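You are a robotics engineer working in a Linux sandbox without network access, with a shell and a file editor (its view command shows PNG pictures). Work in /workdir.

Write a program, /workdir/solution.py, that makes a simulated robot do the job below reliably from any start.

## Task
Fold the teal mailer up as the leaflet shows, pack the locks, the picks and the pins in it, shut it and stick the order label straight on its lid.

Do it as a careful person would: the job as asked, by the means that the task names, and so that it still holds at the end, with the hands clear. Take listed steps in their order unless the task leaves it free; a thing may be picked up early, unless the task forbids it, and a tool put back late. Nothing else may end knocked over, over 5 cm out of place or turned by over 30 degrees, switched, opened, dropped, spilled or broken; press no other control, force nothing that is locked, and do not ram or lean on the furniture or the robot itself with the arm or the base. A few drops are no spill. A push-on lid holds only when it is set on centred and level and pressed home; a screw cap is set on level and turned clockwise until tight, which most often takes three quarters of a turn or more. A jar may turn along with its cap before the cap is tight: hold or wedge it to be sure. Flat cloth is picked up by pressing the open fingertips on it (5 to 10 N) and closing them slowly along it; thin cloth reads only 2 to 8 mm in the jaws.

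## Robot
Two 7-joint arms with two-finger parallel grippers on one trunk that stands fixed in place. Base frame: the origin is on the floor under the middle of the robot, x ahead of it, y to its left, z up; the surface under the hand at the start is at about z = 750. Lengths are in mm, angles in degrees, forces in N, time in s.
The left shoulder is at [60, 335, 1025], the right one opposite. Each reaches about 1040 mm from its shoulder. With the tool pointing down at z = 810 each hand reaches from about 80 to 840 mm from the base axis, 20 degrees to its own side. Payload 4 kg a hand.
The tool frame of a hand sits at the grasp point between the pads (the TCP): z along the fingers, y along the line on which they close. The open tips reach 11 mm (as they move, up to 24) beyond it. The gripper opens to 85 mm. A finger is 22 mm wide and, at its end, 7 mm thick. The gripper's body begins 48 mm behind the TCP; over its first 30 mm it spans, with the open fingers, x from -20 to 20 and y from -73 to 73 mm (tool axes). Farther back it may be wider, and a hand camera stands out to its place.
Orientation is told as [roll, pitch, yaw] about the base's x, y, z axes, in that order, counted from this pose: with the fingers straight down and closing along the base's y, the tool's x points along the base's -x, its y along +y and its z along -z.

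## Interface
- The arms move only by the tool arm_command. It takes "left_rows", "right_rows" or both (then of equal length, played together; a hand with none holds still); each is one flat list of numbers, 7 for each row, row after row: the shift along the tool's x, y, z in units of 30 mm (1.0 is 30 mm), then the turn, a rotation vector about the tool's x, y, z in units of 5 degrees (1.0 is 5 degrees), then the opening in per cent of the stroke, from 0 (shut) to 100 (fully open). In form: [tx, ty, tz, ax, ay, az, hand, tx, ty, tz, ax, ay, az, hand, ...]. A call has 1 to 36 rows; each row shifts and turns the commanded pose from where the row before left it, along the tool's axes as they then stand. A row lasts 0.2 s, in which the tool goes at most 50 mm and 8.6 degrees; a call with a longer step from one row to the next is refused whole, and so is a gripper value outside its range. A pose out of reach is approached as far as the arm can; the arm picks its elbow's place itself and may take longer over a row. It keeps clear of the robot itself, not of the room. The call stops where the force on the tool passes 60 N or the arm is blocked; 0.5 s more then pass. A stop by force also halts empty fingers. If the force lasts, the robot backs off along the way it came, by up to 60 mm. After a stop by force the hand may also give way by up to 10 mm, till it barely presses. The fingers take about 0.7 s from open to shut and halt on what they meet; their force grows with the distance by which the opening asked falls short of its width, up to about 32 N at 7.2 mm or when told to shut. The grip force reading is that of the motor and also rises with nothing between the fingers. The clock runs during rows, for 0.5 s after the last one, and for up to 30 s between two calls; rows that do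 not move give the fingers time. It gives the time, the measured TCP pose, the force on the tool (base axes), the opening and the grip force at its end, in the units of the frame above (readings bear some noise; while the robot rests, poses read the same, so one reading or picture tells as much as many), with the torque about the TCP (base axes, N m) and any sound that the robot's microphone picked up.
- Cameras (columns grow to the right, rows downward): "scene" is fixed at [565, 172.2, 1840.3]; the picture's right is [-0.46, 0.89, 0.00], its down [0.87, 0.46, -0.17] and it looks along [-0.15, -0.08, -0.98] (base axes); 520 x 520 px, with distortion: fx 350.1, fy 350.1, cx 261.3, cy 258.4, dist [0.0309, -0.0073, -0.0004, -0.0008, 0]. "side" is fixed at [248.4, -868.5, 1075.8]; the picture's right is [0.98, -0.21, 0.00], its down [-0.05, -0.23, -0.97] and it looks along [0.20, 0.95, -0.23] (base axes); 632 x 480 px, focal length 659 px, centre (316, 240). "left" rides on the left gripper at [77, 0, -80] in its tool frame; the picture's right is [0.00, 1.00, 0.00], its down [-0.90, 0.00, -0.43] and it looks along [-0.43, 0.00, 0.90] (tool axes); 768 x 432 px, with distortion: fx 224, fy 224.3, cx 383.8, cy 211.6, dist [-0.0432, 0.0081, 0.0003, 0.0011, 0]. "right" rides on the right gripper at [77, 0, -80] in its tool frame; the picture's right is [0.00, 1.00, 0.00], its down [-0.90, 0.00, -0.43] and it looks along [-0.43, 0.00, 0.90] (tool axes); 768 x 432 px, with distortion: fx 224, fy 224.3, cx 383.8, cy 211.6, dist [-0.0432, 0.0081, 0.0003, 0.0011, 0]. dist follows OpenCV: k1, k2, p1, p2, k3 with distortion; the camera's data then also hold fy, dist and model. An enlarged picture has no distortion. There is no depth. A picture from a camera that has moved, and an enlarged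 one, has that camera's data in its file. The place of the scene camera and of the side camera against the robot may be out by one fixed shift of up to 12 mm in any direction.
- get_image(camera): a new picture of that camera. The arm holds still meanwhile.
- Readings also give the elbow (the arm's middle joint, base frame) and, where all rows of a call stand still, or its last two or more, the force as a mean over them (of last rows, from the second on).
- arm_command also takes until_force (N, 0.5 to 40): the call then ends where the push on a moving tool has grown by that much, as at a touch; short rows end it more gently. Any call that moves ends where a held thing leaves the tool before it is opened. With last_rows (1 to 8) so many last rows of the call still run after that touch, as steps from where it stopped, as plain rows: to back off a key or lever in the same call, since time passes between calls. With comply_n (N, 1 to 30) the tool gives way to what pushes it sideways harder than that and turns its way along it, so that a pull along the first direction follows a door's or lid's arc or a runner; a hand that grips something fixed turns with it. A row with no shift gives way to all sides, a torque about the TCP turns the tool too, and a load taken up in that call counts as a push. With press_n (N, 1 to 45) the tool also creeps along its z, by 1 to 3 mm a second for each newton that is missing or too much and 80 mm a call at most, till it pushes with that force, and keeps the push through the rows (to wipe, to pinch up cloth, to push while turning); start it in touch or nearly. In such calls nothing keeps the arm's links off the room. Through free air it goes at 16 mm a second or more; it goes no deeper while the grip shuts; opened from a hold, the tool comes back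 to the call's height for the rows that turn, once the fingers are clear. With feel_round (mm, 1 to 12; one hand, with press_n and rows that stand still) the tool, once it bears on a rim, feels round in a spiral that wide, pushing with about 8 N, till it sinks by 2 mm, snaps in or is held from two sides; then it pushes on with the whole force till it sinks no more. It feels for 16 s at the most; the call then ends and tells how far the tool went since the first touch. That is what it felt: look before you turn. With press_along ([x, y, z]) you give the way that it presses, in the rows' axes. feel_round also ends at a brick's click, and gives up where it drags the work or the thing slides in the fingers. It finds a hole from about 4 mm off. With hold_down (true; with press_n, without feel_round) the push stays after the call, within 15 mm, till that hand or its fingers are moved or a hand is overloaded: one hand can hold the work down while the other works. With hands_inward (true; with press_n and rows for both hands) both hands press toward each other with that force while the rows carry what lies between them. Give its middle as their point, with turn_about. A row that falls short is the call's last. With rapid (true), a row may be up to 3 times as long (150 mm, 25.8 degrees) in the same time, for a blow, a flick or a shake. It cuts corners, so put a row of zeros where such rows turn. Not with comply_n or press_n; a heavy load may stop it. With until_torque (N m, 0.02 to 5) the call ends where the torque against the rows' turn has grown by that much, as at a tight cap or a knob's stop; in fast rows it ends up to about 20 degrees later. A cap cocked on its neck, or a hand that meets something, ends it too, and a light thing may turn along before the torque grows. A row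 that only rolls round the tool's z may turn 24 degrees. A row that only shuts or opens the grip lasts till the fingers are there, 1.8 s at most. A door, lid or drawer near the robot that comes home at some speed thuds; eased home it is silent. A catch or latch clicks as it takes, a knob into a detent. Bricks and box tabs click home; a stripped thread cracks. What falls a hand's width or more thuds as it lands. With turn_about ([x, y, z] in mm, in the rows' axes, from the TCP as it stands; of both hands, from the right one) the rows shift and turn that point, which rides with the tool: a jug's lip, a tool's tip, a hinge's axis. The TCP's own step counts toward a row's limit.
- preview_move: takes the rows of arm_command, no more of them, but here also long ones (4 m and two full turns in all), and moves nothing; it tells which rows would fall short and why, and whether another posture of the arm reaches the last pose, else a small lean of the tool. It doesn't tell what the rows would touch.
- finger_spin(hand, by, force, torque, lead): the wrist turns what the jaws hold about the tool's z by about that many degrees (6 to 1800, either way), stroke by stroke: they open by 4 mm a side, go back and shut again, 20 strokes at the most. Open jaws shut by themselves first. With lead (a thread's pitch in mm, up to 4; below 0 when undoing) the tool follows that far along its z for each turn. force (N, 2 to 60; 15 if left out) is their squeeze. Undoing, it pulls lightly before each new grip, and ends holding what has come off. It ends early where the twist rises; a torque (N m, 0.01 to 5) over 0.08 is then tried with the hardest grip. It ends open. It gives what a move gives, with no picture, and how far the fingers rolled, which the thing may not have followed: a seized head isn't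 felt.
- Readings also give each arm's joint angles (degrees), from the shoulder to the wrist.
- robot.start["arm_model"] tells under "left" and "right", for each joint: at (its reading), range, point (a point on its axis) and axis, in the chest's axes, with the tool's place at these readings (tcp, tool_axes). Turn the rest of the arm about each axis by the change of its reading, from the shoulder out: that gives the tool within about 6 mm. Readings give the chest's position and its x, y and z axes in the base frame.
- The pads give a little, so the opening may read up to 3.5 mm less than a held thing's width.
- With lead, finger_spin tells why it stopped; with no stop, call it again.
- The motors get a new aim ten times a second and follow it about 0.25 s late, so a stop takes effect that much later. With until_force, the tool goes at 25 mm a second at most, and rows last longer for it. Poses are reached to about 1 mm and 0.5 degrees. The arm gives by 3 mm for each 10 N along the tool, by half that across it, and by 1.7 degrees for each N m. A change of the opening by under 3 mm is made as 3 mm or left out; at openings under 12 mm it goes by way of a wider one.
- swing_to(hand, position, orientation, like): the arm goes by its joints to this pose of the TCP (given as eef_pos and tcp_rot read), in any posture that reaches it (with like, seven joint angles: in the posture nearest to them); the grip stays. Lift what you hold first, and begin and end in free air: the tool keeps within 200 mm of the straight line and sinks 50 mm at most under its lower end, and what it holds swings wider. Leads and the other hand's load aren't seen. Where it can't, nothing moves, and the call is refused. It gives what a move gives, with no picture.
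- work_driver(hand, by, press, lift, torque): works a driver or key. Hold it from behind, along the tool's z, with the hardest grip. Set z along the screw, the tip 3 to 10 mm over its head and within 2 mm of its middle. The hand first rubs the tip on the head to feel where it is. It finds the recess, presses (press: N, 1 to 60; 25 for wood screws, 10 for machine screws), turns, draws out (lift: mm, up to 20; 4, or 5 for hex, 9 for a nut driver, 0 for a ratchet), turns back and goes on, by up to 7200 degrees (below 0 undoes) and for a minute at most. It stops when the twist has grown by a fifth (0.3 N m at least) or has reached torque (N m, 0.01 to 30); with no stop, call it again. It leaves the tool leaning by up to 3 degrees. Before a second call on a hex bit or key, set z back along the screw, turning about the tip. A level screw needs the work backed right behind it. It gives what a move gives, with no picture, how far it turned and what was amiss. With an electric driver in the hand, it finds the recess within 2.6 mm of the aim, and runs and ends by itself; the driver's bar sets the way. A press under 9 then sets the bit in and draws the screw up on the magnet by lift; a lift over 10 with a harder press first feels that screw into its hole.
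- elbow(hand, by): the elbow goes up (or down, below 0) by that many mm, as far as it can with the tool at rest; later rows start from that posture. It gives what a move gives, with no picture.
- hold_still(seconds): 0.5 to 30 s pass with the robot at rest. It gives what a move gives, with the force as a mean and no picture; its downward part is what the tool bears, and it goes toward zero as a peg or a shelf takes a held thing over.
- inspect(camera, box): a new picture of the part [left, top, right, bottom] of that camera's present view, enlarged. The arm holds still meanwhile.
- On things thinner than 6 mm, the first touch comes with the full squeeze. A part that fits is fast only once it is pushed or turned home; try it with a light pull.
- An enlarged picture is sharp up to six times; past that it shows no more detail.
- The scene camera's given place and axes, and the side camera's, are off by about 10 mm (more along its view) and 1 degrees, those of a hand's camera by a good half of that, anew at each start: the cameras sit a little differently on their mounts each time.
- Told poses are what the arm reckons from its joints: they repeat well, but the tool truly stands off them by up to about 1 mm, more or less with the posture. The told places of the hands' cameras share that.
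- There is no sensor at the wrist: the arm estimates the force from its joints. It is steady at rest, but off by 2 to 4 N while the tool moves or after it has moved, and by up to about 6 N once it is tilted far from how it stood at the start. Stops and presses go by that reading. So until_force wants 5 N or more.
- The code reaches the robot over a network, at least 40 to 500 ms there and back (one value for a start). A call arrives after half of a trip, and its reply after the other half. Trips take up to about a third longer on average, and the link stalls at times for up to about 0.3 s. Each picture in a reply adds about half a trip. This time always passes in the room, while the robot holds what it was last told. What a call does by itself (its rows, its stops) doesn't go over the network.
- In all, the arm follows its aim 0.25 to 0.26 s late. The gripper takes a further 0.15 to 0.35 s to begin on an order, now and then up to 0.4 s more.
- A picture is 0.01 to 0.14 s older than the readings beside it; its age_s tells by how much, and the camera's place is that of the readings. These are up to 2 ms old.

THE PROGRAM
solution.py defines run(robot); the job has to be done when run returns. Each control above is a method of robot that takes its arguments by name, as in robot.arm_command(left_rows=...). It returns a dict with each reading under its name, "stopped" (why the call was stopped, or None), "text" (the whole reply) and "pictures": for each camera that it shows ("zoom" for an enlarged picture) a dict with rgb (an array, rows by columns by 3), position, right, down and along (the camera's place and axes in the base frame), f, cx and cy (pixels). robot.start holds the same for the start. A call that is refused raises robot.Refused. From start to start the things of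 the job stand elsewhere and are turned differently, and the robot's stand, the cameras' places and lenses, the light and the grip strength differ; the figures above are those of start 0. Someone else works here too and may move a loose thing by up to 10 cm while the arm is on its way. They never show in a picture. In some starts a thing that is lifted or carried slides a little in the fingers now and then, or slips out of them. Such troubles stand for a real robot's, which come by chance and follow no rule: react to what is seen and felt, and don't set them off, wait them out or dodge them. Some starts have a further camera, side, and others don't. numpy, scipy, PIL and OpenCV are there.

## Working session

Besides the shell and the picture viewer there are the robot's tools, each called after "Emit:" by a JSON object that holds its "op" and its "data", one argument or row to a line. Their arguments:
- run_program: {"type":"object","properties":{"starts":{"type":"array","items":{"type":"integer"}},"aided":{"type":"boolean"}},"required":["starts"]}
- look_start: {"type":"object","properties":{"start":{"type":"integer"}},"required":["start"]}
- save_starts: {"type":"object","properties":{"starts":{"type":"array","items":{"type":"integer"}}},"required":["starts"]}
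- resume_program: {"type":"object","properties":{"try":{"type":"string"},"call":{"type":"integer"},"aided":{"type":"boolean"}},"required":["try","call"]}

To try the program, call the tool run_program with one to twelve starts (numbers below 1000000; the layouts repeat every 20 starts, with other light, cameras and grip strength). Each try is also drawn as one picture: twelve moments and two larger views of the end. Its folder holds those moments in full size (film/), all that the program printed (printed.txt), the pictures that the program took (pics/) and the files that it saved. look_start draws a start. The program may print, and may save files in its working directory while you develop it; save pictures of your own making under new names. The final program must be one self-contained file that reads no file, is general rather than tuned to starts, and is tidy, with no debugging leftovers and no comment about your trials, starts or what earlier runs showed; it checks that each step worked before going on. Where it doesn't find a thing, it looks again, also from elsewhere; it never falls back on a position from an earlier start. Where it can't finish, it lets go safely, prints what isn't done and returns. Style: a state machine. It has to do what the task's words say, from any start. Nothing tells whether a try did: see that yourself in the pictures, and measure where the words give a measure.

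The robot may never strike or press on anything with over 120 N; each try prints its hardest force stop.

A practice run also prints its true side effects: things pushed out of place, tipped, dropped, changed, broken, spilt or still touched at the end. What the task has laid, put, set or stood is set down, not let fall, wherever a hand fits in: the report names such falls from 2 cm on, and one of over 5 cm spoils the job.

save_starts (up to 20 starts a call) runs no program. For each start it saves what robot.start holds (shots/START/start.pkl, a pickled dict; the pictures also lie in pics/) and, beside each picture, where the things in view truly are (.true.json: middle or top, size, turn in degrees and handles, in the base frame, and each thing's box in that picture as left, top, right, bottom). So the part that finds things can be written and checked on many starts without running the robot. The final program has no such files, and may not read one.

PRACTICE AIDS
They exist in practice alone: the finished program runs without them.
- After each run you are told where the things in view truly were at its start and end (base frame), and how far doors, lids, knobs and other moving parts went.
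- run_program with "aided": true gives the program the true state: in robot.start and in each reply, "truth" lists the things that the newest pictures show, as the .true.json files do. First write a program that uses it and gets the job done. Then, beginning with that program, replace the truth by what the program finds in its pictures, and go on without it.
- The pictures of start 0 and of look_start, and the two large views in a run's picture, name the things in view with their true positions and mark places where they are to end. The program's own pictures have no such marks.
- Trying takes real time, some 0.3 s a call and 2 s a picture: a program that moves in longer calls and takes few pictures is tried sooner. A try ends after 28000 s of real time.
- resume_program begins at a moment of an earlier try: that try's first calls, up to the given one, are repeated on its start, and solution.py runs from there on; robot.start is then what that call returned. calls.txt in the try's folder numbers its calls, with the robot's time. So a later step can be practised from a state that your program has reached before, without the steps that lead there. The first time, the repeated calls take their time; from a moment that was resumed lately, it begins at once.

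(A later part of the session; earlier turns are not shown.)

```bash
cd /workdir; cat dev/part.sh; for s in 115 206 17 8 111; do echo "--- $s"; dev/part.sh 083_start$s "roll the right side" "roll the left side" 200 | grep -v elbow | head -48; done
```

```text
#!/bin/bash
# part.sh run from to [width]
awk -v a="== $2" -v b="== $3" 'index($0,a)==1{p=1} index($0,b)==1&&p&&index($0,a)!=1{exit} p' /workdir/runs/$1/log.txt | sed -E 's/ (locks|picks|pins)\([^)]*\)//g; s/ [LR](front|back)_ear=8[0-9]\/(89|90)\??//g; s/ sw[lr]=-?[0-9]+//g' | grep -v ' elbow | $' | sed -E 's/ !stops so far: [0-9]+, the hardest at [0-9]+ N//' | cut -c1-${4:-170}
--- 115
== roll the right side #163 t=400 try 0 real=1314
#164 iron_side r[191 -12 53] | 
#165 iron_side r[97 -13 66] | Rinner=29 Router=84
#166 iron_side r[89 -12 56] F(6 0 30) | Rback_ear=130 Rfront_ear=138 Router=94 Rtop=54 lid=-33
#167 iron_side wait | Rfront_ear=135 Rtop=58
#168 iron_side r[150 -12 118] | Rtop=29 back=80 box(-2,-4,2;-1)
#169 roll_side r[197 -12 109] | 
#170 roll_side r[187 -12 59] | Rfront_ear=87 Router=53
#171 roll_side r[84 -12 11] | Rback_ear=90 Rfront_ear=90 Rinner=117 Router=90 Rtop=60 lid=-30
#172 lock_side r[85 -12 12] op9.1/6N | Rinner=119 box(0,-5,3;0) tilt2
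#173 lock_side r[85 -13 2] F(-1 0 11) op9.1/6N | box(1,-5,1;0)
#174 lock_side r[86 -12 2] | Rinner=112 Rtop=53
#175 lock_side r[86 -13 64] | Rback_ear=85 Rfront_ear=87 Rinner=78 Router=53 Rtop=38 box(1,-26,5;0) tilt4 lid=-9
#176 lock_side r[85 -15 60] F(-1 -7 41) | Rback_ear=88 Rinner=82 Rtop=34 box(1,-24,1;0) lid=-13
#177 lock_side r[86 -12 87] | Rback_ear=82 Rinner=67 box(1,-24,3;0) tilt2 lid=-10
#178 let_go l[-145 107 81] q[-7, 84, -11, 23, -37, 116, 65] | box(2,-4,1;0)
#180 observe l[-163 -40 148] r[166 -39 146] | 
#181 observe r[165 -39 150] | 
  SEEN mailer 0.57 1.0s err(7.6,-1.4;-0.2) back=90/80? lid=-44/-10? Louter=46/42 Ltop=18/1 Linner=12/29 Rback_ear=91/82 Router=41/51 Rtop=96/34 Rinner=91/67
SETBACK the right wall did not lock
#185 free_hands l[-155 -37 147] | 
#186 free_hands r[171 -38 150] | 
#187 observe l[-163 -39 148] r[165 -41 150] | 
  SEEN mailer 0.67 1.0s err(-1.0,-0.5;-0.0) back=64/80? lid=-26/-10? Ltop=17/1 Linner=11/29 Rback_ear=90/82 Router=41/51 Rtop=47/34 Rinner=57/67
== roll the right side #189 t=453 try 1 real=1468
#190 pinch r[57 -58 110] | 
#191 pinch r[45 -55 20] | back=62
#192 pinch r[45 -55 20] F(-1 0 6) op2.9 | 
#193 grip_lid l[-154 147 119] q[-7, 81, -16, 20, -33, 114, 67] | box(0,-3,2;0)
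#194 grip_lid l[-77 119 89] | lid=-24
#195 grip_lid l[-66 54 113] op3.2 | Rback_ear=86 box(0,-2,4;0) tilt3 front=87 lid=4
#196 grip_lid l[-66 52 108] F(4 1 11) op2.9 | box(0,-2,1;0) front=84
#197 keep_lid l[-68 86 95] F(0 1 17) op3.2 | lid=-39
#198 let_go r[57 -58 110] | back=87
#199 iron_side r[190 -14 55] | 
#200 iron_side r[97 -13 56] | Rback_ear=89 Router=86
#201 iron_side r[83 -13 57] F(-3 1 25) | Rinner=54 Rtop=92
#203 iron_side r[150 -13 120] | Rtop=52
#204 roll_side r[196 -13 111] | 
#205 roll_side r[185 -13 61] | Router=53
#206 roll_side r[83 -13 14] F(-5 1 -1) | Rinner=100 Router=89 Rtop=73
#207 lock_side r[85 -13 14] F(-5 -0 -1) op9.1/7N | Rfront_ear=90 Rinner=110
#208 lock_side r[85 -14 5] F(-5 3 12) op9.6/8N | Rinner=99 Rtop=82 front=88 !heard: click
#209 lock_side r[86 -13 6] | box(0,-3,3;1) tilt1
#210 lock_side r[86 -13 65] | 
#211 lock_side r[86 -15 57] F(-0 -3 31) | Rinner=86 Rtop=95 box(0,-3,1;1)
#212 lock_side r[86 -13 90] | box(0,-3,3;1) tilt1
#213 let_go l[-146 109 85] q[-8, 83, -15, 26, -34, 113, 66] | box(1,-4,1;1) lid=-25
--- 206
== roll the right side #169 t=419 try 0 real=1371
#170 iron_side r[189 -11 52] | 
#171 iron_side r[96 -12 66] | Rfront_ear=89 Rinner=30 Router=86
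#172 iron_side r[85 -11 58] F(2 -1 40) | Rback_ear=91 Rtop=81
#174 iron_side r[149 -11 118] | Router=50 Rtop=45
#175 roll_side r[195 -10 109] | 
#176 roll_side r[185 -11 59] | Rfront_ear=86
#177 roll_side r[83 -11 12] | Rfront_ear=89 Rinner=102 Router=90 Rtop=70
#178 lock_side r[86 -12 12] op9.6/7N | Rinner=111 box(0,-2,2;0) tilt1
#179 lock_side r[86 -11 3] F(1 2 16) op9.3/7N | Rtop=68
#180 lock_side r[85 -11 2] | Rinner=102 Rtop=64
#181 lock_side r[85 -12 64] | Rfront_ear=86 Rinner=72 Router=38 Rtop=50 box(3,-15,4;0) tilt2 lid=-16
#182 lock_side r[82 -13 60] F(-6 -6 46) | Rback_ear=96 Rinner=79 Router=41 Rtop=44 box(3,-15,1;0)
#183 lock_side r[85 -11 86] | Rback_ear=88 Rinner=63
#184 let_go l[-142 112 83] | box(2,-2,1;0)
#186 observe l[-162 -44 149] r[166 -34 146] | 
#187 observe r[166 -36 150] | 
  SEEN mailer 0.63 1.0s err(2.8,-1.5;0.5) lid=-38/-15? Ltop=21/6 Linner=11/24 Rback_ear=84/88 Router=35/40 Rtop=97/44 Rinner=91/63
SETBACK the right wall did not lock
#191 free_hands l[-160 -43 149] | 
#192 free_hands r[166 -36 150] | 
#193 observe l[-162 -44 150] r[166 -36 150] | 
  SEEN mailer 0.87 0.8s err(-0.1,-0.2;0.5) back=67/79? lid=-25/-15? Ltop=19/6 Linner=9/24 Rinner=54/63
== roll the right side #195 t=474 try 1 real=1532
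#196 pinch r[57 -57 110] | 
#197 pinch r[45 -54 20] | back=65
#198 pinch r[45 -54 20] F(1 1 10) op2.8 | 
#199 grip_lid l[-154 143 123] | 
#200 grip_lid l[-76 114 92] | lid=-24
#201 grip_lid l[-66 54 114] op2.8 | box(1,0,5;0) tilt4 front=88 lid=1
#202 grip_lid l[-67 52 106] F(2 2 5) op2.8 | box(0,0,1;1) front=84
#203 keep_lid l[-68 86 93] F(-2 2 14) op3.1 | lid=-38
#204 let_go r[58 -58 110] | back=86
#205 iron_side r[190 -13 55] | 
#206 iron_side r[97 -13 56] | Rfront_ear=89 Router=86
#207 iron_side r[84 -13 57] F(-3 -1 25) | Rinner=34 Rtop=85
#209 iron_side r[151 -12 120] | Rinner=54 Rtop=49
#210 roll_side r[196 -12 111] | 
#211 roll_side r[185 -12 60] | Rfront_ear=86 Router=50
#212 roll_side r[83 -12 14] | Rfront_ear=89 Rinner=100 Router=89 Rtop=72
#213 lock_side r[86 -12 14] op9.6/5N | Rinner=110 Rtop=70 box(0,-2,2;1)
#214 lock_side r[86 -13 3] F(-1 3 8) op9.3/6N | Rinner=100 Rtop=80
#215 lock_side r[85 -12 5] | 
#216 lock_side r[86 -12 65] | 
#217 lock_side r[86 -14 57] F(0 -2 30) | Rinner=84 Rtop=95 !heard: click
#218 lock_side r[86 -13 89] | 
#219 let_go l[-146 108 84] | front=89 lid=-26
#220 observe l[-162 -44 149] r[167 -35 149] | 
--- 17
== roll the right side #161 t=469 try 0 real=1550
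#162 iron_side r[191 -13 56] | 
#163 iron_side r[98 -13 68] | Rinner=25 Router=82
#164 iron_side r[89 -12 56] F(4 0 31) | Rback_ear=120 Rfront_ear=131 Router=94 Rtop=57 lid=-31
#166 iron_side r[150 -12 120] | Rinner=22 Rtop=30 back=80 box(-2,-2,2;-1)
#167 roll_side r[196 -12 112] | 
#168 roll_side r[187 -13 61] | Rfront_ear=87 Router=53
#169 roll_side r[84 -13 14] op15.7/1N | Rback_ear=90 Rinner=103 Router=89 Rtop=71 box(1,-4,4;0) tilt2 lid=-28
#170 lock_side r[87 -13 15] op9.2/6N | Rinner=110
#171 lock_side r[86 -13 4] F(-2 -1 13) op9.2/7N | Rtop=68 box(1,-5,1;0) lid=-32
#172 lock_side r[86 -12 5] | Rinner=104 Rtop=60 box(1,-5,3;0) tilt1 lid=-29
#173 lock_side r[86 -12 66] | Rback_ear=87 Rinner=79 Router=35 Rtop=44 box(0,-20,5;0) tilt4 lid=-12
#174 lock_side r[86 -15 60] F(-1 -3 43) | box(0,-20,1;0)
#175 lock_side r[86 -12 89] | Rinner=63 Router=42 Rtop=38
#176 let_go l[-149 111 83] | box(1,-3,1;0)
#178 observe l[-166 -32 148] r[164 -47 149] | 
  SEEN mailer 0.57 1.0s err(0.3,-1.7;-0.1) back=75/80? lid=-36/-11? Louter=38/42 Ltop=18/4 Linner=14/24 Rback_ear=92/86 Rtop=90/38 Rinner=90/63
SETBACK the right wall did not lock
#182 free_hands l[-167 -30 148] | 
#183 free_hands r[163 -47 149] | 
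#184 observe l[-166 -31 149] r[163 -48 150] | 
  SEEN mailer 0.87 0.8s err(0.7,-0.9;-0.0) back=63/80? lid=-24/-11? Ltop=16/4 Linner=12/24 Rback_ear=91/86 Rtop=45/38 Rinner=56/63
== roll the right side #186 t=528 try 1 real=1722
#187 pinch r[58 -57 109] | 
#188 pinch r[47 -54 19] q[40, 25, -1, 143, -19, 5, -109] | back=62
#189 pinch r[47 -54 18] op2.7 q[40, 25, -1, 144, -19, 5, -109] | 
#190 grip_lid l[-155 149 120] | 
#191 grip_lid l[-78 119 88] | lid=-24
#192 grip_lid l[-68 53 113] F(-1 1 -5) op2.7 | box(2,-1,5;0) tilt4 front=89 lid=3
#193 grip_lid l[-69 52 106] F(-2 1 5) op3.2 q[-19, 47, -59, 129, -86, 1, 151] | box(1,-2,1;0) front=85
#194 keep_lid l[-70 86 93] F(-6 5 13) op3.2 | lid=-36
#195 let_go r[59 -57 109] | back=85
#196 iron_side r[191 -13 54] | 
#197 iron_side r[99 -13 55] | Router=87
#198 iron_side r[86 -12 57] F(1 -1 29) | Rinner=27 Router=84 Rtop=87
#200 iron_side r[151 -12 119] | Rinner=50 Rtop=49
#201 roll_side r[196 -12 110] | 
#202 roll_side r[187 -12 60] | Router=53
#203 roll_side r[85 -12 13] op15.7/1N | Rinner=100 Router=89 Rtop=73
#204 lock_side r[88 -13 12] op9.2/6N | Rback_ear=90 Rinner=110 Rtop=70 box(2,-4,2;0)
#205 lock_side r[88 -13 3] F(1 -1 12) op9.2/6N | Rinner=100 Rtop=80 !heard: click
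#206 lock_side r[87 -12 3] | front=88
#207 lock_side r[87 -12 63] | box(2,-4,5;0) tilt4
#208 lock_side r[87 -14 57] F(2 -3 38) | Rinner=84 Rtop=95 box(2,-4,1;0)
#209 lock_side r[87 -12 88] | box(2,-4,5;0) tilt4
#210 let_go l[-147 107 83] | box(2,-4,2;0) lid=-25
#211 observe l[-166 -31 148] r[164 -48 148] | 
  SEEN mailer 0.87 0.8s err(1.0,-0.4;-0.2) Ltop=18/3 Linner=13/24 Rtop=90/95 Rinner=90/84
--- 8
== roll the right side #165 t=403 try 0 real=1367
#166 iron_side r[189 -11 54] | 
#167 iron_side r[96 -11 68] | Rinner=28 Router=84
#168 iron_side r[85 -11 59] F(1 -2 32) | Rfront_ear=89 Rinner=37 Router=87 Rtop=73
#169 iron_side wait | Rinner=34 Rtop=77
#170 iron_side r[149 -11 120] | Rinner=26 Router=49 Rtop=41
#171 roll_side r[195 -11 111] | 
#172 roll_side r[185 -11 60] | Rfront_ear=86
#173 roll_side r[83 -10 13] | Rfront_ear=89 Rinner=110 Router=90 Rtop=63 box(0,-3,1;0)
#174 lock_side r[86 -11 14] op9.2/15N | Rinner=121 Rtop=59
#175 lock_side r[86 -10 9] F(1 -3 24) op9.2/17N | 
#176 lock_side r[85 -10 9] op38.9/0N | Rinner=110 Rtop=53 box(0,-3,3;0) tilt1
#177 lock_side r[85 -10 65] | Rback_ear=86 Rfront_ear=86 Rinner=70 Router=51 Rtop=42 box(0,-10,1;0) lid=-20
#178 lock_side r[84 -11 60] F(-1 -4 38) | Rback_ear=91 Rinner=77
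#179 lock_side r[86 -10 88] | Rback_ear=83 Rinner=68 Router=48
#180 let_go l[-148 114 86] | box(1,1,1;0)
#181 observe l[-165 -40 150] r[165 -39 149] | 
  SEEN mailer 0.56 1.0s err(-8.8,-2.9;-0.3) back=90/77? lid=-45/-19? Louter=33/39 Ltop=19/27 Linner=11/3 Rback_ear=92/83 Router=57/48 Rtop=86/40 Rinner=89/68
SETBACK the right wall did not lock
#185 free_hands l[-174 -43 150] | 
#186 free_hands r[156 -42 147] | 
#187 observe l[-165 -38 150] r[165 -40 149] F(-2 -5 -1) | 
  SEEN mailer 0.85 0.9s err(0.4,-1.7;0.1) back=67/77? lid=-25/-19? Ltop=19/27 Linner=11/3 Rback_ear=91/83 Rtop=49/40 Rinner=60/68
== roll the right side #189 t=454 try 1 real=1523
#190 pinch r[57 -56 108] | 
#191 pinch r[46 -52 18] | back=66
#192 pinch r[46 -52 18] op2.6 | box(2,2,2;0)
#193 grip_lid l[-155 142 126] | 
#194 grip_lid l[-78 113 95] | lid=-24
#195 grip_lid l[-68 54 114] op2.6 | box(2,1,6;0) tilt5 front=89 lid=0
#196 grip_lid l[-69 52 107] op2.6 | Rback_ear=85 box(1,1,2;0) tilt1 front=84
#197 keep_lid l[-70 86 94] F(-4 -1 15) op3.3 | lid=-38
#198 let_go r[58 -56 109] | back=87
#199 iron_side r[191 -11 53] | 
#200 iron_side r[98 -11 55] | Rback_ear=89 Rfront_ear=89 Router=89
#201 iron_side r[82 -10 55] F(-5 -1 26) | Rinner=54 Rtop=95
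#203 iron_side r[151 -11 118] | Rtop=54
#204 roll_side r[196 -11 110] | 
#205 roll_side r[186 -11 60] | Rfront_ear=86 Router=51
#206 roll_side r[84 -10 12] | Rfront_ear=89 Rinner=99 Router=89 Rtop=73 box(1,-1,2;0)
#207 lock_side r[87 -10 13] op9.2/28N | Rinner=111 Rtop=70
#208 lock_side r[87 -10 12] F(3 -5 33) op9.2/28N | Rinner=104 Rtop=76
#209 lock_side r[87 -10 11] | 
#210 lock_side r[87 -9 63] | 
#211 lock_side r[86 -11 57] F(-1 -2 34) | Rinner=85 Rtop=95 !heard: click
#212 lock_side r[87 -10 88] | 
#213 let_go l[-147 108 86] | front=89 lid=-27
#214 observe l[-164 -40 150] r[167 -38 147] | 
--- 111
== roll the right side #163 t=404 try 0 real=1359
#164 iron_side r[190 -13 54] | 
#165 iron_side r[97 -13 67] | Rinner=26 Router=86
#166 iron_side r[85 -13 58] F(-4 1 31) | Rfront_ear=89 Rinner=30 Rtop=82 box(2,-1,1;-1)
#167 iron_side wait | Rtop=87
#168 iron_side r[150 -13 118] | Rinner=24 Rtop=47
#169 roll_side r[196 -13 110] | 
#170 roll_side r[186 -13 59] | Rfront_ear=87 Router=50
#171 roll_side r[84 -12 13] op16.4/4N | Rback_ear=90 Rfront_ear=89 Rinner=97 Router=90 Rtop=74
#172 lock_side r[87 -12 13] op9.6/4N | Rinner=112 Rtop=68 !stopped in row 2 (right hand): the held thing left the tool; the commanded pose is now the measured one
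#173 lock_side l[-66 91 89] F(-4 -0 6) op3.2 r[87 -13 15] op9.6/4N | box(2,-1,3;-1) tilt2 lid=-30
#174 lock_side r[87 -14 3] F(3 3 5) op9.6/5N | box(2,-1,1;-1) lid=-33
#175 lock_side r[85 -12 4] | Rinner=96
#176 lock_side r[85 -12 66] | Rfront_ear=87 Rinner=67 Router=51 Rtop=50 box(4,-18,5;0) tilt4 lid=-12
#177 lock_side r[83 -15 60] F(-3 -1 36) | Rinner=78 Router=54 Rtop=39 box(4,-17,1;0) lid=-15
#178 lock_side r[85 -13 89] | Rback_ear=86 Rinner=64 Router=50 box(4,-17,3;0) tilt1
#179 let_go l[-144 112 83] | box(6,2,1;0)
#181 observe l[-165 -37 149] r[164 -42 150] | 
  SEEN mailer 0.59 1.0s err(1.3,-0.2;-0.6) lid=-38/-13? Ltop=18/6 Linner=14/24 Rtop=90/41 Rinner=90/64
SETBACK the right wall did not lock
#185 free_hands l[-170 -36 148] | 
#186 free_hands r[158 -46 150] | 
#187 observe l[-165 -35 149] r[163 -45 150] | 
  SEEN mailer 0.86 0.9s err(0.5,0.8;-0.6) back=64/81? lid=-26/-13? Ltop=16/6 Linner=12/24 Rinner=57/64
== roll the right side #189 t=458 try 1 real=1546
#190 pinch r[57 -58 109] | 
#191 pinch r[45 -54 19] | back=64
#192 pinch r[45 -54 18] op2.8 | box(0,-1,3;-1) tilt3
#193 grip_lid l[-155 148 120] | front=88
#194 grip_lid l[-78 119 89] | lid=-26
#195 grip_lid l[-68 54 114] op2.8 | box(0,-1,5;-1) tilt6 lid=2
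#196 grip_lid l[-68 51 105] op3.2 | box(0,-1,2;0) front=84
#197 keep_lid l[-70 85 92] F(-4 -2 12) op3.2 | lid=-37
#198 let_go r[57 -58 110] | back=86
#199 iron_side r[190 -13 55] | 
#200 iron_side r[97 -12 56] | Rback_ear=89 Router=86
#201 iron_side r[86 -13 57] F(2 1 27) | Rinner=71 Router=54 Rtop=49
#203 iron_side r[151 -12 120] | Rinner=64
#204 roll_side r[197 -12 110] | 
#205 roll_side r[186 -12 61] | Router=51
#206 roll_side r[84 -13 13] op15.6/1N | Rfront_ear=89 Rinner=103 Router=89 Rtop=71
#207 lock_side r[86 -13 13] op9.6/4N | Rinner=110 box(0,-3,2;0)
#208 lock_side r[86 -13 3] F(-0 -0 8) op9.2/4N | Rinner=103 Rtop=77
#209 lock_side r[86 -12 3] | 
#210 lock_side r[86 -13 64] | 
#211 lock_side r[86 -13 57] F(1 -1 31) | Rinner=84 Rtop=95 !heard: click
#212 lock_side r[85 -12 89] | box(0,-3,4;0) tilt3
#213 let_go l[-147 107 82] | box(0,-1,1;0) front=89 lid=-27
```

```bash
cd /workdir; for d in runs/080_* runs/083_*; do n=$(basename $d); echo "--- $n"; dev/part.sh $n "roll the right side" "make room" 150 | grep -E 'iron_side|SETBACK|click|^==' | grep -vE 'r\[(19|18)[0-9] |l\[-(19|18)[0-9] ' | sed -E 's/iron_side //; s/ (box\([^)]*\)|lid=-?[0-9]+|back=[0-9]+|front=[0-9]+|tilt[0-9]+)//g; s/ real=[0-9]+//; s/ t=[0-9]+//; s/ q\[[^]]*\]//' | tr '\n' ';' | sed 's/== /\n/g'; echo; done | cut -c1-330
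```

```text
--- 080_start102

roll the right side #162 try 0;#165 r[95 -11 68] | Rfront_ear=89 Router=87;#166 r[84 -11 56] F(0 0 32) | Rinner=19 Rtop=92;#168 r[148 -10 120] | Rinner=29 Rtop=52;#173 lock_side r[86 -11 4] F(-0 3 11) op9.5/9N | Rinner=100 Rtop=81 !heard: click;
roll the left side #181 try 0;#188 l[-98 -12 67] | Lback_ear=89 Lfront_ear=89 Linner=33 Louter=83;#189 l[-84 -12 59] | Linner=28 Louter=85 Ltop=80 !stopped in row 16 (left hand): the force on the tool passed its limit at 60 N (the reading;SETBACK stopped in row 16 (left hand): the force on the tool passed its limit at 60 N (the 
roll the left side #195 try 1;#202 l[-97 -12 67] | Lfront_ear=87 Louter=68 Ltop=52;#203 l[-85 -13 56] F(0 -2 33) | Linner=35 Louter=71 Ltop=78;#205 l[-150 -12 119] | Linner=30 Ltop=49;#210 lock_side l[-85 -12 2] F(2 -1 12) op9.2/6N | Linner=99 Ltop=81 !heard: click;
--- 080_start105

roll the right side #154 try 0;#156 r[97 -12 67] | Rfront_ear=89 Rinner=28 Router=86;#157 r[85 -13 57] F(1 0 33) | Rback_ear=89 Rinner=15 Rtop=95;#159 r[150 -13 119] | Rinner=24 Router=48 Rtop=54;#164 lock_side r[86 -12 5] F(-0 3 19) op9.2/15N | Rinner=98 Rtop=82 !heard: click;
roll the left side #173 try 0;#180 l[-97 -12 68] | Lfront_ear=89 Linner=34 Louter=85;#181 l[-85 -12 56] F(0 2 22) | Linner=27 Louter=88 Ltop=98;#183 l[-150 -12 120] | Linner=29 Ltop=56;#188 lock_side l[-87 -13 3] F(-1 2 11) op9.6/10N | Linner=100 Ltop=80 !heard: click;
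--- 080_start107

roll the right side #165 try 0;#167 r[96 -12 68] | Rfront_ear=89 Rinner=27 Router=86;#168 r[84 -13 55] F(-6 -2 30) | Rinner=21 Rtop=98;#170 r[149 -12 120] | Router=49 Rtop=55;#175 lock_side r[87 -12 3] F(1 1 9) op9.6/8N | Rinner=99 Rtop=82 !heard: click;
roll the left side #184 try 0;#191 l[-96 -12 69] | Lback_ear=89 Lfront_ear=89 Linner=33 Louter=86 Ltop=3;#192 l[-84 -11 56] F(1 2 23) | Linner=24 Ltop=98;#194 l[-149 -12 121] | Linner=28 Ltop=56;#199 lock_side l[-85 -12 4] F(-1 2 8) op9.6/8N | Linner=99 Ltop=82 !heard: click;
--- 080_start109

roll the right side #166 try 0;#168 r[97 -10 68] | Rfront_ear=89 Rinner=22 Router=85 !head pan, tilt: [13.4, 68.2];#169 r[86 -10 56] F(0 0 29) | Rinner=13 Rtop=94 !head pan, tilt: [13.4, 68.2];#170 wait |  !head pan, tilt: [13.4, 68.2];#171 r[150 -9 120] | Rinner=20 Rtop=53 !head pan, tilt: [13.4, 68.2];#176 lock_side r[87 -10 2
roll the left side #186 try 0;#193 l[-98 -12 69] | Lback_ear=89 Lfront_ear=89 Linner=31 Louter=83 Ltop=5 !head pan, tilt: [13.4, 68.2];#194 l[-87 -12 58] | Louter=79 Ltop=80 !head pan, tilt: [13.4, 68.2] !stopped in row 16 (left hand): the force on the tool passed its limit ;SETBACK stopped in row 16 (left hand): the force on th
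roll the left side #202 try 1;#209 l[-98 -12 67] | Lfront_ear=87 Louter=68 Ltop=51 !head pan, tilt: [13.4, 68.2];#210 l[-86 -12 57] F(-1 -0 28) | Ltop=83 !head pan, tilt: [13.4, 68.2];#211 wait |  !head pan, tilt: [13.4, 68.2];#212 l[-151 -11 119] | Ltop=48 !head pan, tilt: [13.4, 68.2];#217 lock_side l[-86 -13 3] F(3 1 10) op9.
--- 080_start110

roll the right side #155 try 0;#157 r[98 -11 68] | Rfront_ear=88 Rinner=30 Router=84;#158 r[84 -12 56] F(-5 2 30) | Rinner=20 Router=87 Rtop=95;#160 r[151 -11 120] | Rinner=26 Router=48 Rtop=53;#168 lock_side r[87 -12 57] F(-1 0 28) | Rinner=84 Rtop=95 !heard: click;
roll the left side #174 try 0;#181 l[-95 -13 67] | Lback_ear=89 Lfront_ear=89 Linner=26 Louter=86;#182 l[-83 -12 56] F(1 2 29) | Linner=20 Ltop=98;#184 l[-149 -13 119] | Linner=22 Ltop=56;#190 lock_side l[-87 -12 4] F(-1 2 11) op9.7/6N | Linner=99 Ltop=81 !heard: click;
--- 080_start111

roll the right side #160 try 0;#162 r[97 -12 67] | Rfront_ear=88 Rinner=27 Router=86;#163 r[87 -12 60] F(0 1 38) | Rfront_ear=92 Rinner=42 Rtop=66;#164 wait | Rinner=39;#165 r[151 -11 118] | Rinner=25 Rtop=36;SETBACK the right wall did not lock;
roll the right side #184 try 1;#196 r[98 -12 54] | Rfront_ear=90 Router=90;#197 r[90 -12 58] F(6 -0 37) | Rback_ear=98 Rinner=58 Rtop=64;#198 wait | Rtop=67;#199 r[151 -11 118] | Rinner=61 Router=49 Rtop=37;SETBACK the right wall did not lock;
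roll the right side #219 try 2;#230 r[97 -12 55] | Rfront_ear=89 Router=89;#231 r[82 -12 55] F(-5 4 25) | Rinner=58 Rtop=97;#233 r[150 -12 120] | Router=49 Rtop=55;#242 lock_side r[85 -13 57] F(1 -2 28) | Rinner=86 Rtop=95 !heard: click;
roll the left side #247 try 0;#255 l[-97 -12 67] | Lfront_ear=89 Linner=29 Louter=84;#256 l[-85 -12 57] F(2 -1 32) | Lback_ear=89 Linner=22 Louter=88 Ltop=98;#258 l[-150 -12 119] | Ltop=55;#263 lock_side l[-85 -12 4] F(1 -1 11) op9.2/9N | Linner=98 Ltop=82 !heard: click;
--- 080_start112

roll the right side #148 try 0;#150 r[96 -11 67] | Rfront_ear=89 Rinner=33 Router=88;#151 r[83 -12 55] F(-4 -0 26) | Rback_ear=89 Rtop=98;#153 r[149 -11 119] | Rtop=56;#158 lock_side r[88 -12 3] F(4 1 12) op9.2/6N | Rinner=97 Rtop=83 !heard: click;
roll the left side #167 try 0;#174 l[-96 -12 66] | Lfront_ear=89 Linner=33 Louter=85;#175 l[-82 -12 56] F(2 0 29) | Linner=26 Louter=88 Ltop=98;#177 l[-148 -12 119] | Linner=30 Ltop=56;#182 lock_side l[-85 -12 3] F(1 -1 12) op9.2/9N | Linner=98 Ltop=82 !heard: click;
--- 080_start113

roll the right side #169 try 0;#171 r[97 -12 68] | Rfront_ear=88 Rinner=23 Router=81;#172 r[87 -12 57] F(-0 -1 31) | Rinner=3 Router=84 Rtop=96;#174 r[150 -12 120] | Rinner=18 Router=47 Rtop=54;#180 lock_side r[85 -12 14] F(1 -2 30) op9.7/22N | Rinner=95 Rtop=85 !heard: click;
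roll the left side #189 try 0;#196 l[-97 -12 69] | Lfront_ear=89 Linner=35 Louter=83;#197 l[-86 -13 57] F(-1 0 28) | Lback_ear=89 Linner=12 Ltop=94;#199 l[-150 -12 121] | Linner=31 Ltop=52;#204 lock_side l[-86 -13 14] F(1 -3 29) op9.2/21N | Linner=99 Ltop=82 !heard: click;
--- 080_start114

roll the right side #156 try 0;#158 r[97 -11 68] | Rfront_ear=89 Rinner=26 Router=87;#159 r[85 -12 55] F(-2 1 26) | Rtop=98;#161 r[150 -11 120] | Router=49 Rtop=55;#166 lock_side r[87 -11 3] F(2 2 10) op9.2/6N | Rinner=97 Rtop=84 !heard: click;
roll the left side #175 try 0;#182 l[-97 -13 69] | Lback_ear=89 Lfront_ear=89 Linner=32 Louter=83;#183 l[-86 -13 57] F(2 -1 29) | Linner=13 Ltop=94;#185 l[-150 -13 121] | Linner=27 Ltop=53;#190 lock_side l[-86 -12 5] F(4 0 13) op9.2/9N | Linner=98 Ltop=82 !heard: click;
--- 080_start115

--- 080_start116

roll the right side #171 try 0;#174 r[96 -11 69] | Rfront_ear=89 Rinner=26 Router=84 Rtop=10;#175 r[82 -11 57] F(-5 1 30) | Rinner=21 Router=87 Rtop=91;#177 r[149 -10 121] | Router=48 Rtop=51;#182 lock_side r[86 -12 3] F(-0 1 10) op9.1/3N | Rinner=100 Rtop=81 !heard: click;
roll the left side #190 try 0;#197 l[-96 -11 69] | Lfront_ear=89 Linner=34 Louter=84 Ltop=3;#198 l[-84 -12 56] F(1 0 30) | Lback_ear=89 Linner=26 Louter=88 Ltop=98;#200 l[-150 -12 120] | Linner=29 Ltop=55;#205 lock_side l[-85 -12 3] F(3 1 10) op9.1/7N | Linner=98 Ltop=82 !heard: click;
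--- 080_start119

roll the right side #169 try 0;#171 r[97 -11 66] | Rfront_ear=88 Rinner=29 Router=84;#172 r[84 -11 56] F(0 -4 33) | Rinner=20 Router=87 Rtop=95;#174 r[150 -11 119] | Rinner=25 Router=48 Rtop=54;#179 lock_side r[86 -11 7] F(3 -3 25) op9.2/15N | Rinner=96 Rtop=84 !heard: click;
roll the left side #188 try 0;#195 l[-96 -10 67] | Lfront_ear=89 Louter=85;#196 l[-84 -10 57] F(1 2 31) | Linner=13 Ltop=94;#198 l[-150 -10 119] | Linner=24 Ltop=53;#203 lock_side l[-86 -10 3] F(1 2 12) op9.7/8N | Linner=99 Ltop=81 !heard: click;
--- 083_start0

roll the right side #151 try 0;#153 r[97 -11 67] | Rinner=26 Router=84;#154 r[85 -11 57] F(-2 -2 30) | Rinner=16 Rtop=89;#156 r[149 -11 120] | Rinner=23 Rtop=51;#161 lock_side r[86 -11 4] F(-2 1 12) op9.2/7N | Rinner=97 Rtop=83 !heard: click;
roll the left side #169 try 0;#176 l[-96 -13 69] | Linner=36 Louter=85;#177 l[-84 -13 57] F(0 2 30) | Linner=20 Ltop=92;#179 l[-150 -12 121] | Linner=31 Ltop=52;#184 lock_side l[-85 -14 5] F(1 2 13) op9.5/8N | Linner=99 Ltop=82 !heard: click;
--- 083_start1

roll the right side #155 try 0;#158 r[96 -11 68] | Rinner=31 Router=86;#159 r[83 -12 57] F(-1 4 26) | Rtop=86;#160 wait | Rtop=89;#161 r[149 -11 120] | Rinner=28 Rtop=49;#169 lock_side r[85 -12 57] F(-1 0 33) | Rinner=94 Rtop=85 !heard: click;
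roll the left side #175 try 0;#182 l[-96 -13 69] | Linner=35 Louter=85;#183 l[-84 -13 56] F(1 -1 24) | Linner=17 Ltop=94;#185 l[-150 -12 121] | Linner=30 Ltop=53;#190 lock_side l[-86 -12 4] F(-1 1 10) op9.2/7N | Linner=99 Ltop=82 !heard: click;
--- 083_start10

roll the right side #156 try 0;#158 r[96 -12 68] | Rinner=29 Router=85;#159 r[83 -12 57] F(-2 1 27) | Rtop=90;#161 r[149 -12 121] | Rtop=51;#166 lock_side r[86 -13 3] F(-2 3 11) op9.6/6N | Rinner=99 Rtop=82 !heard: click;
roll the left side #175 try 0;#182 l[-95 -11 68] | Lback_ear=89 Lfront_ear=89 Linner=32 Louter=85;#183 l[-83 -11 56] F(2 -0 24) | Linner=23 Louter=88 Ltop=98;#185 l[-148 -11 119] | Linner=27 Ltop=56;#190 lock_side l[-85 -12 2] F(2 0 13) op9.6/6N | Linner=98 Ltop=82 !heard: click;
--- 083_start111

roll the right side #163 try 0;#165 r[97 -13 67] | Rinner=26 Router=86;#166 r[85 -13 58] F(-4 1 31) | Rfront_ear=89 Rinner=30 Rtop=82;#167 wait | Rtop=87;#168 r[150 -13 118] | Rinner=24 Rtop=47;SETBACK the right wall did not lock;
roll the right side #189 try 1;#200 r[97 -12 56] | Rback_ear=89 Router=86;#201 r[86 -13 57] F(2 1 27) | Rinner=71 Router=54 Rtop=49;#203 r[151 -12 120] | Rinner=64;#211 lock_side r[86 -13 57] F(1 -1 31) | Rinner=84 Rtop=95 !heard: click;
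roll the left side #216 try 0;#223 l[-96 -11 68] | Lback_ear=89 Linner=28 Louter=85;#224 l[-83 -12 56] F(3 -1 27) | Linner=21 Louter=88 Ltop=98;#226 l[-149 -12 119] | Linner=24 Ltop=56;#231 lock_side l[-85 -12 2] F(0 -1 12) op9.6/6N | Linner=97 Ltop=83 !heard: click;
--- 083_start115

roll the right side #163 try 0;#165 r[97 -13 66] | Rinner=29 Router=84;#166 r[89 -12 56] F(6 0 30) | Rback_ear=130 Rfront_ear=138 Router=94 Rtop=54;#167 wait | Rfront_ear=135 Rtop=58;#168 r[150 -12 118] | Rtop=29;SETBACK the right wall did not lock;
roll the right side #189 try 1;#200 r[97 -13 56] | Rback_ear=89 Router=86;#201 r[83 -13 57] F(-3 1 25) | Rinner=54 Rtop=92;#203 r[150 -13 120] | Rtop=52;#208 lock_side r[85 -14 5] F(-5 3 12) op9.6/8N | Rinner=99 Rtop=82 !heard: click;
roll the left side #216 try 0;#223 l[-95 -12 67] | Lfront_ear=89 Linner=34 Louter=87;#224 l[-81 -12 55] F(3 1 26) | Linner=31 Ltop=98;#226 l[-148 -11 118] | Ltop=56;#231 lock_side l[-86 -12 15] op9.6/18N | Linner=100 Ltop=80 !heard: click !stopped in row 2 (left hand): the held thing left the tool; the commanded p;
--- 083_start17

roll the right side #161 try 0;#163 r[98 -13 68] | Rinner=25 Router=82;#164 r[89 -12 56] F(4 0 31) | Rback_ear=120 Rfront_ear=131 Router=94 Rtop=57;#166 r[150 -12 120] | Rinner=22 Rtop=30;SETBACK the right wall did not lock;
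roll the right side #186 try 1;#197 r[99 -13 55] | Router=87;#198 r[86 -12 57] F(1 -1 29) | Rinner=27 Router=84 Rtop=87;#200 r[151 -12 119] | Rinner=50 Rtop=49;#205 lock_side r[88 -13 3] F(1 -1 12) op9.2/6N | Rinner=100 Rtop=80 !heard: click;
roll the left side #213 try 0;#221 l[-96 -12 67] | Linner=29 Louter=85;#222 l[-84 -11 56] F(2 2 28) | Linner=15 Ltop=94;#224 l[-150 -12 119] | Linner=24 Ltop=54;#229 lock_side l[-85 -11 2] F(3 2 11) op9.2/8N | Linner=98 Ltop=83 !heard: click;
--- 083_start18

roll the right side #154 try 0;#157 r[97 -11 68] | Rinner=25 Router=86;#158 r[84 -12 56] F(-2 1 26) | Rinner=22 Rtop=94;#160 r[150 -11 120] | Rtop=53;#166 lock_side r[86 -13 3] F(2 3 5) op9.7/7N | Rinner=97 Rtop=83 !heard: click;
roll the left side #174 try 0;#181 l[-97 -12 68] | Lback_ear=89 Linner=26 Louter=84;#182 l[-84 -12 56] F(2 -0 28) | Linner=18 Louter=88 Ltop=98;#184 l[-149 -13 120] | Linner=21 Ltop=56;#189 lock_side l[-86 -12 3] F(0 -0 11) op9.7/7N | Linner=99 Ltop=82 !heard: click;
--- 083_start2

roll the right side #166 try 0;#168 r[96 -12 68] | Rinner=24 Router=85;#169 r[85 -12 57] F(-4 -1 33) | Rtop=89;#170 wait | Rinner=20;#171 r[150 -11 120] | Rtop=51;#176 lock_side r[87 -11 7] F(-1 -0 22) op9.3/15N | Rinner=96 Rtop=85 !heard: click;
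roll the left side #184 try 0;#191 l[-97 -12 69] | Lback_ear=89 Linner=34 Louter=84;#192 l[-85 -12 57] F(2 -0 28) | Linner=16 Ltop=93;#194 l[-149 -12 120] | Linner=29 Ltop=53;#200 lock_side l[-85 -11 7] F(4 1 16) op9.3/12N | Linner=98 Ltop=82 !heard: click;
--- 083_start206

roll the right side #169 try 0;#171 r[96 -12 66] | Rfront_ear=89 Rinner=30 Router=86;#172 r[85 -11 58] F(2 -1 40) | Rback_ear=91 Rtop=81;#174 r[149 -11 118] | Router=50 Rtop=45;SETBACK the right wall did not lock;
roll the right side #195 try 1;#206 r[97 -13 56] | Rfront_ear=89 Router=86;#207 r[84 -13 57] F(-3 -1 25) | Rinner=34 Rtop=85;#209 r[151 -12 120] | Rinner=54 Rtop=49;#217 lock_side r[86 -14 57] F(0 -2 30) | Rinner=84 Rtop=95 !heard: click;
roll the left side #222 try 0;#229 l[-95 -12 68] | Lback_ear=89 Lfront_ear=89 Linner=27 Louter=86;#230 l[-82 -11 56] F(3 2 25) | Linner=19 Ltop=98;#232 l[-148 -12 120] | Linner=23 Ltop=56;#237 lock_side l[-85 -10 7] F(-2 3 19) op9.3/14N | Linner=99 Ltop=82 !heard: click;
--- 083_start7

roll the right side #164 try 0;#167 r[94 -13 67] | Rinner=33 Router=87;#168 r[82 -13 56] F(-3 -1 29) | Rinner=36 Rtop=90;#170 r[147 -13 119] | Rinner=32 Rtop=51;#175 lock_side r[85 -12 6] F(1 2 21) op9.2/16N | Rinner=100 Rtop=80 !heard: click;
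roll the left side #184 try 0;#191 l[-96 -11 67] | Lfront_ear=89 Linner=27 Louter=85;#192 l[-83 -11 56] F(4 -1 28) | Linner=20 Louter=88 Ltop=98;#194 l[-149 -11 119] | Linner=22 Ltop=56;#200 lock_side l[-86 -12 12] F(-1 0 26) op9.2/19N | Linner=99 Ltop=82 !heard: click;
--- 083_start8

roll the right side #165 try 0;#167 r[96 -11 68] | Rinner=28 Router=84;#168 r[85 -11 59] F(1 -2 32) | Rfront_ear=89 Rinner=37 Router=87 Rtop=73;#169 wait | Rinner=34 Rtop=77;#170 r[149 -11 120] | Rinner=26 Router=49 Rtop=41;SETBACK the right wall did not lock;
roll the right side #189 try 1;#200 r[98 -11 55] | Rback_ear=89 Rfront_ear=89 Router=89;#201 r[82 -10 55] F(-5 -1 26) | Rinner=54 Rtop=95;#203 r[151 -11 118] | Rtop=54;#211 lock_side r[86 -11 57] F(-1 -2 34) | Rinner=85 Rtop=95 !heard: click;
roll the left side #217 try 0;#224 l[-96 -12 68] | Lback_ear=88 Linner=6 Louter=79 Ltop=36;#225 l[-86 -12 57] F(-2 -1 31) | Linner=-0 Louter=85 Ltop=99;#227 l[-148 -12 120] | Linner=4 Ltop=55;#232 lock_side l[-85 -11 7] F(0 -1 19) op9.6/15N | Linner=98 Ltop=82 !heard: click;
--- 083_start9

roll the right side #168 try 0;#170 r[96 -11 67] | Rinner=30 Router=87;#171 r[82 -11 56] F(-1 -2 29) | Rfront_ear=89 Rinner=32 Rtop=90;#173 r[148 -11 118] | Rinner=28 Rtop=52;#178 lock_side r[86 -11 2] F(3 1 15) op9.2/6N | Rinner=99 Rtop=81 !heard: click;
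roll the left side #187 try 0;#194 l[-97 -12 69] | Lback_ear=89 Linner=35 Louter=84;#195 l[-84 -12 56] F(2 1 26) | Linner=25 Louter=88 Ltop=98;#197 l[-150 -13 120] | Linner=30 Ltop=56;#202 lock_side l[-85 -12 6] F(-3 2 16) op9.2/12N | Linner=96 Ltop=84 !heard: click;
```

```bash
cd /workdir; ls runs/080_start102 | grep -v -E 'view|snap' ; ls dev; grep -rl "def iron_side" --include=*.py . | head; ls -a
```

```text
calls.txt
film
film.png
joints.txt
log.txt
pics
printed.txt
solution.py
e1.py
e2.py
e3.py
e4.py
e5.py
e6.py
e7.py
ed.py
fitk.py
hook.py
jl.py
layouts.pkl
lib0.py
log.sh
m1.py
mk.py
mk2.py
mock.py
off.py
part.sh
sheet.py
show.py
st.py
st_old.py
vis.py
x_flip.py
x_iron.py
x_lid.py
x_steps.py
./src/e_fold.py
./solution.py
./runs/083_start10/solution.py
./runs/075_start2/solution.py
./runs/076_start13/solution.py
./runs/083_start8/solution.py
./runs/074_start13/solution.py
./runs/080_start102/solution.py
./runs/079_start107/solution.py
./runs/079_start108/solution.py
.
..
__pycache__
dev
pics
runs
shots
solution.py
src
start0
```

```bash
cd /workdir; for s in 10 111 18; do echo "--- $s"; dev/part.sh 083_start$s "crease the tuck" "crease the wings" 200 | grep -v elbow | head -40; done; dev/part.sh 083_start111 "raise the left side" "raise the right side" 200; dev/part.sh 083_start1 "pack the locks" "pack the picks" 200
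```

```text
--- 10
== crease the tuck #251 t=580 try 0 real=1817
#252 observe l[-166 -36 148] r[164 -43 151] | 
  SEEN mailer 0.81 0.3s err(1.1,-0.8;-0.2) Ltop=90/95 Linner=90/85
#255 take_lid l[-132 110 161] | 
#256 take_lid l[-59 53 103] op2.6 | back=90 box(1,2,2;0) lid=-1
#257 crease_tuck r[-16 84 190] | 
#258 crease_tuck r[-17 21 138] | tuck_flap=135
#260 crease_tuck r[130 23 228] | tuck_flap=76
#261 observe r[165 58 151] | 
  SEEN mailer 0.40 0.2s err(-0.8,-0.1;1.6) Ltop=90/95 Linner=90/85
  SEEN mailer 0.40 0.2s err(-0.8,-0.1;1.6) Ltop=90/95 Linner=90/85
  SEEN mailer 0.39 0.2s err(-0.8,-0.3;1.4) Ltop=90/95 Linner=90/85
SETBACK the mailer is not in sight
#264 free_hands r[165 60 152] | 
#265 let_go l[-115 53 159] | lid=-15
#267 observe l[-166 -36 149] r[164 -42 151] | 
  SEEN mailer 0.77 0.4s err(1.0,-1.1;-0.5) Ltop=90/95 Linner=90/85
== crease the tuck #269 t=617 try 1 real=1946
#270 observe l[-166 -35 149] F(1 -5 -0) r[163 -43 151] | 
  SEEN mailer 0.78 0.4s err(0.8,-1.0;-0.5) Ltop=90/95 Linner=90/85
#273 take_lid l[-132 82 172] | 
#274 take_lid l[-59 53 104] op2.6 | box(1,2,2;1) lid=-1
#275 crease_tuck r[-16 84 190] | 
#276 crease_tuck r[-16 21 137] | tuck_flap=135
#278 crease_tuck r[129 24 228] | tuck_flap=81
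#279 observe r[165 57 150] | 
  SEEN mailer 0.52 0.2s err(-0.2,-1.9;0.9) Ltop=90/95 Linner=90/85
--- 111
== crease the tuck #295 t=696 try 0 real=2188
#296 observe l[-166 -31 149] r[163 -48 149] | 
  SEEN mailer 0.77 0.3s err(1.2,-0.8;-0.1) Ltop=90/94 Linner=90/85
#299 take_lid l[-132 108 163] | 
#300 take_lid l[-59 54 104] op2.8 | box(1,3,1;1) lid=-0
#301 crease_tuck r[-14 83 188] | back=90
#302 crease_tuck r[-15 21 137] | tuck_flap=136
#304 crease_tuck r[131 23 227] | tuck_flap=76
#305 observe r[168 51 149] | 
  SEEN mailer 0.42 0.2s err(0.8,0.1;1.4) Ltop=90/94 Linner=90/85
  SEEN mailer 0.43 0.2s err(0.6,-0.1;1.4) Ltop=90/94 Linner=90/85
  SEEN mailer 0.43 0.2s err(0.7,-0.0;1.5) Ltop=90/94 Linner=90/85
SETBACK the mailer is not in sight
#308 free_hands r[168 52 148] | 
#309 let_go l[-114 54 159] F(-1 -1 -5) | lid=-15
#310 observe l[-167 -31 149] r[163 -48 149] | 
  SEEN mailer 0.80 0.4s err(1.3,-0.5;-0.8) Ltop=90/94 Linner=90/85
== crease the tuck #312 t=731 try 1 real=2310
#313 observe l[-166 -29 149] r[162 -51 149] | 
  SEEN mailer 0.84 0.3s err(1.3,-0.6;-0.7) Ltop=90/94 Linner=90/85
#316 take_lid l[-132 81 174] | 
#317 take_lid l[-59 54 105] op2.8 | box(2,4,2;0) lid=-1
#318 crease_tuck r[-14 82 186] | 
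#319 crease_tuck r[-15 20 134] | tuck_flap=136
#321 crease_tuck r[131 23 226] | tuck_flap=81
#322 observe r[170 50 148] | 
  SEEN mailer 0.74 0.2s err(0.7,-1.3;1.3) Ltop=90/94 Linner=90/85
--- 18
== crease the tuck #250 t=590 try 0 real=1813
#251 observe l[-166 -33 151] r[164 -48 150] | 
  SEEN mailer 0.79 0.3s err(1.9,-1.4;-0.4) Ltop=90/95 Linner=90/85
#254 take_lid l[-132 115 160] | 
#255 take_lid l[-59 52 106] op3.2 | box(3,2,2;1) lid=-1
#256 crease_tuck r[-15 82 189] |
#257 crease_tuck r[-15 20 137] | tuck_flap=135
#259 crease_tuck r[131 22 227] | tuck_flap=76
#260 observe r[168 53 150] F(4 5 0) | 
  SEEN mailer 0.44 0.2s err(1.0,-0.2;1.2) Ltop=90/95 Linner=90/85
  SEEN mailer 0.44 0.2s err(0.8,-0.2;1.3) Ltop=90/95 Linner=90/85
  SEEN mailer 0.44 0.2s err(0.8,-0.3;1.2) Ltop=90/95 Linner=90/85
SETBACK the mailer is not in sight
#263 free_hands r[169 52 150] F(4 5 -0) | 
#264 let_go l[-115 52 161] | lid=-16
#265 observe l[-167 -34 151] r[164 -47 151] | 
  SEEN mailer 0.77 0.4s err(1.0,-0.9;-0.6) Ltop=90/95 Linner=90/85
== crease the tuck #267 t=626 try 1 real=1948
#268 observe l[-167 -33 150] r[163 -48 150] | 
  SEEN mailer 0.83 0.3s err(0.9,-1.1;-0.7) Ltop=90/95 Linner=90/85
#271 take_lid l[-132 81 175] | 
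#272 take_lid l[-59 53 105] op3.2 | box(2,2,2;0) lid=-1
#273 crease_tuck r[-14 82 189] | 
#274 crease_tuck r[-15 21 136] | tuck_flap=137
#276 crease_tuck r[132 22 227] | tuck_flap=81
#277 observe r[168 52 150] F(3 5 -0) | 
  SEEN mailer 0.46 0.2s err(1.2,0.4;2.2) Ltop=90/95 Linner=90/85
== raise the left side #116 t=296 try 0 real=968
#117 raise_side l[-222 -25 14] | 
#118 sound l[-222 -25 -0] F(-2 -2 12) | 
#119 lift_edge l[-216 -24 -0] F(-8 1 5) r[38 -52 16] F(6 2 7) op2.8 | 
#120 lift_edge l[-216 -24 -0] F(-6 1 2) r[38 -52 16] F(5 2 8) op2.8 | 
#121 lift_edge l[-202 -27 39] F(-9 -4 4) r[38 -53 16] F(5 2 6) op3.2 | Linner=25 Ltop=18
#122 lift_edge l[-225 -26 3] r[38 -54 16] F(-1 1 6) op2.8 | Linner=7 Ltop=4
#123 raise_side l[-154 -26 42] | Linner=75 Louter=7 Ltop=19 box(3,0,7;-1) tilt9
#124 raise_side l[-205 -24 81] | Linner=35 Louter=1 Ltop=6
#125 raise_side l[-175 -12 80] | 
#126 raise_side l[-175 -12 26] | 
#127 raise_side l[-149 -13 26] op3.2 | Linner=74 Ltop=15
#128 raise_side l[-89 -13 85] F(-3 -6 5) op3.6 | Linner=2 Louter=87 Ltop=2 box(3,2,5;-2) tilt6
#129 raise_side l[-125 -12 115] | Linner=24 Louter=40 Ltop=6 box(2,0,7;0) tilt9
#130 observe l[-166 -36 150] | 
  SEEN mailer 0.38 0.4s err(-2.1,-0.8;-0.8) front=86/93 back=76/65 Ltop=18/6 Linner=14/24
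  SEEN mailer 0.37 0.4s err(-2.2,-0.8;-0.8) front=86/93 back=76/65 Ltop=14/6 Linner=15/24
  SEEN mailer 0.35 0.4s err(-11.4,2.8;-1.8) back=72/65 Louter=36/40 Ltop=16/6 Linner=6/24
SETBACK the mailer is not in sight
#133 free_hands l[-166 -36 150] | 
#134 let_go r[50 -57 109] | box(-1,2,1;0) front=83
#135 observe l[-166 -35 150] r[164 -44 149] | 
  SEEN mailer 0.87 0.9s err(1.1,0.4;-0.1) Ltop=16/6 Linner=12/24
== raise the left side #137 t=342 try 1 real=1135
#138 pinch r[57 -58 108] | 
#139 pinch r[46 -54 18] | 
#140 pinch r[46 -54 18] op2.8 | 
== pack the locks #207 t=508 try 0 real=1729
#208 spot l[-340 7 229] | 
  SEEN locks 0.98 0.1s [0.1 1.1 0. ] -0.1
#210 take l[-314 -51 79] | 
#212 take l[-234 -58 79] | 
  SEEN locks 0.92 0.1s [-1.5  0.7 -1.2] -0.6
#214 take l[-264 -53 24] F(-3 -1 11) op56.1/3N |
SETBACK the fingers find no room beside the locks
#216 free_hands l[-265 -52 100] | 
#217 free_hands r[163 -38 150] | 
#218 observe l[-167 -36 149] r[163 -40 149] | 
  SEEN mailer 0.70 0.3s err(0.4,-0.5;-0.1) Ltop=90/95 Linner=90/84 Rtop=90/84 Rinner=90/95
== pack the locks #220 t=528 try 1 real=1771
#221 spot l[-340 9 229] | 
  SEEN locks 0.88 0.1s [-1.4  1.1 -0. ] -0.9
#223 take l[-326 -21 79] | 
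#225 take l[-246 -28 79] | 
  SEEN locks 0.91 0.1s [-2.2  1.  -1. ] -1.1
#227 take l[-276 -25 17] | 
#228 take l[-276 -25 16] op35.6/8N | 
#229 pack l[-160 2 50] op35.6/8N |
#231 pack l[-47 4 91] op35.6/8N |
#232 pack l[-47 3 16] op35.6/8N |
#233 pack l[-38 3 101] F(-3 -1 -5) |
#234 pack l[-24 25 125] | 
  SEEN locks 0.91 0.1s [-0.8  0.8  0.4] 0.2
```

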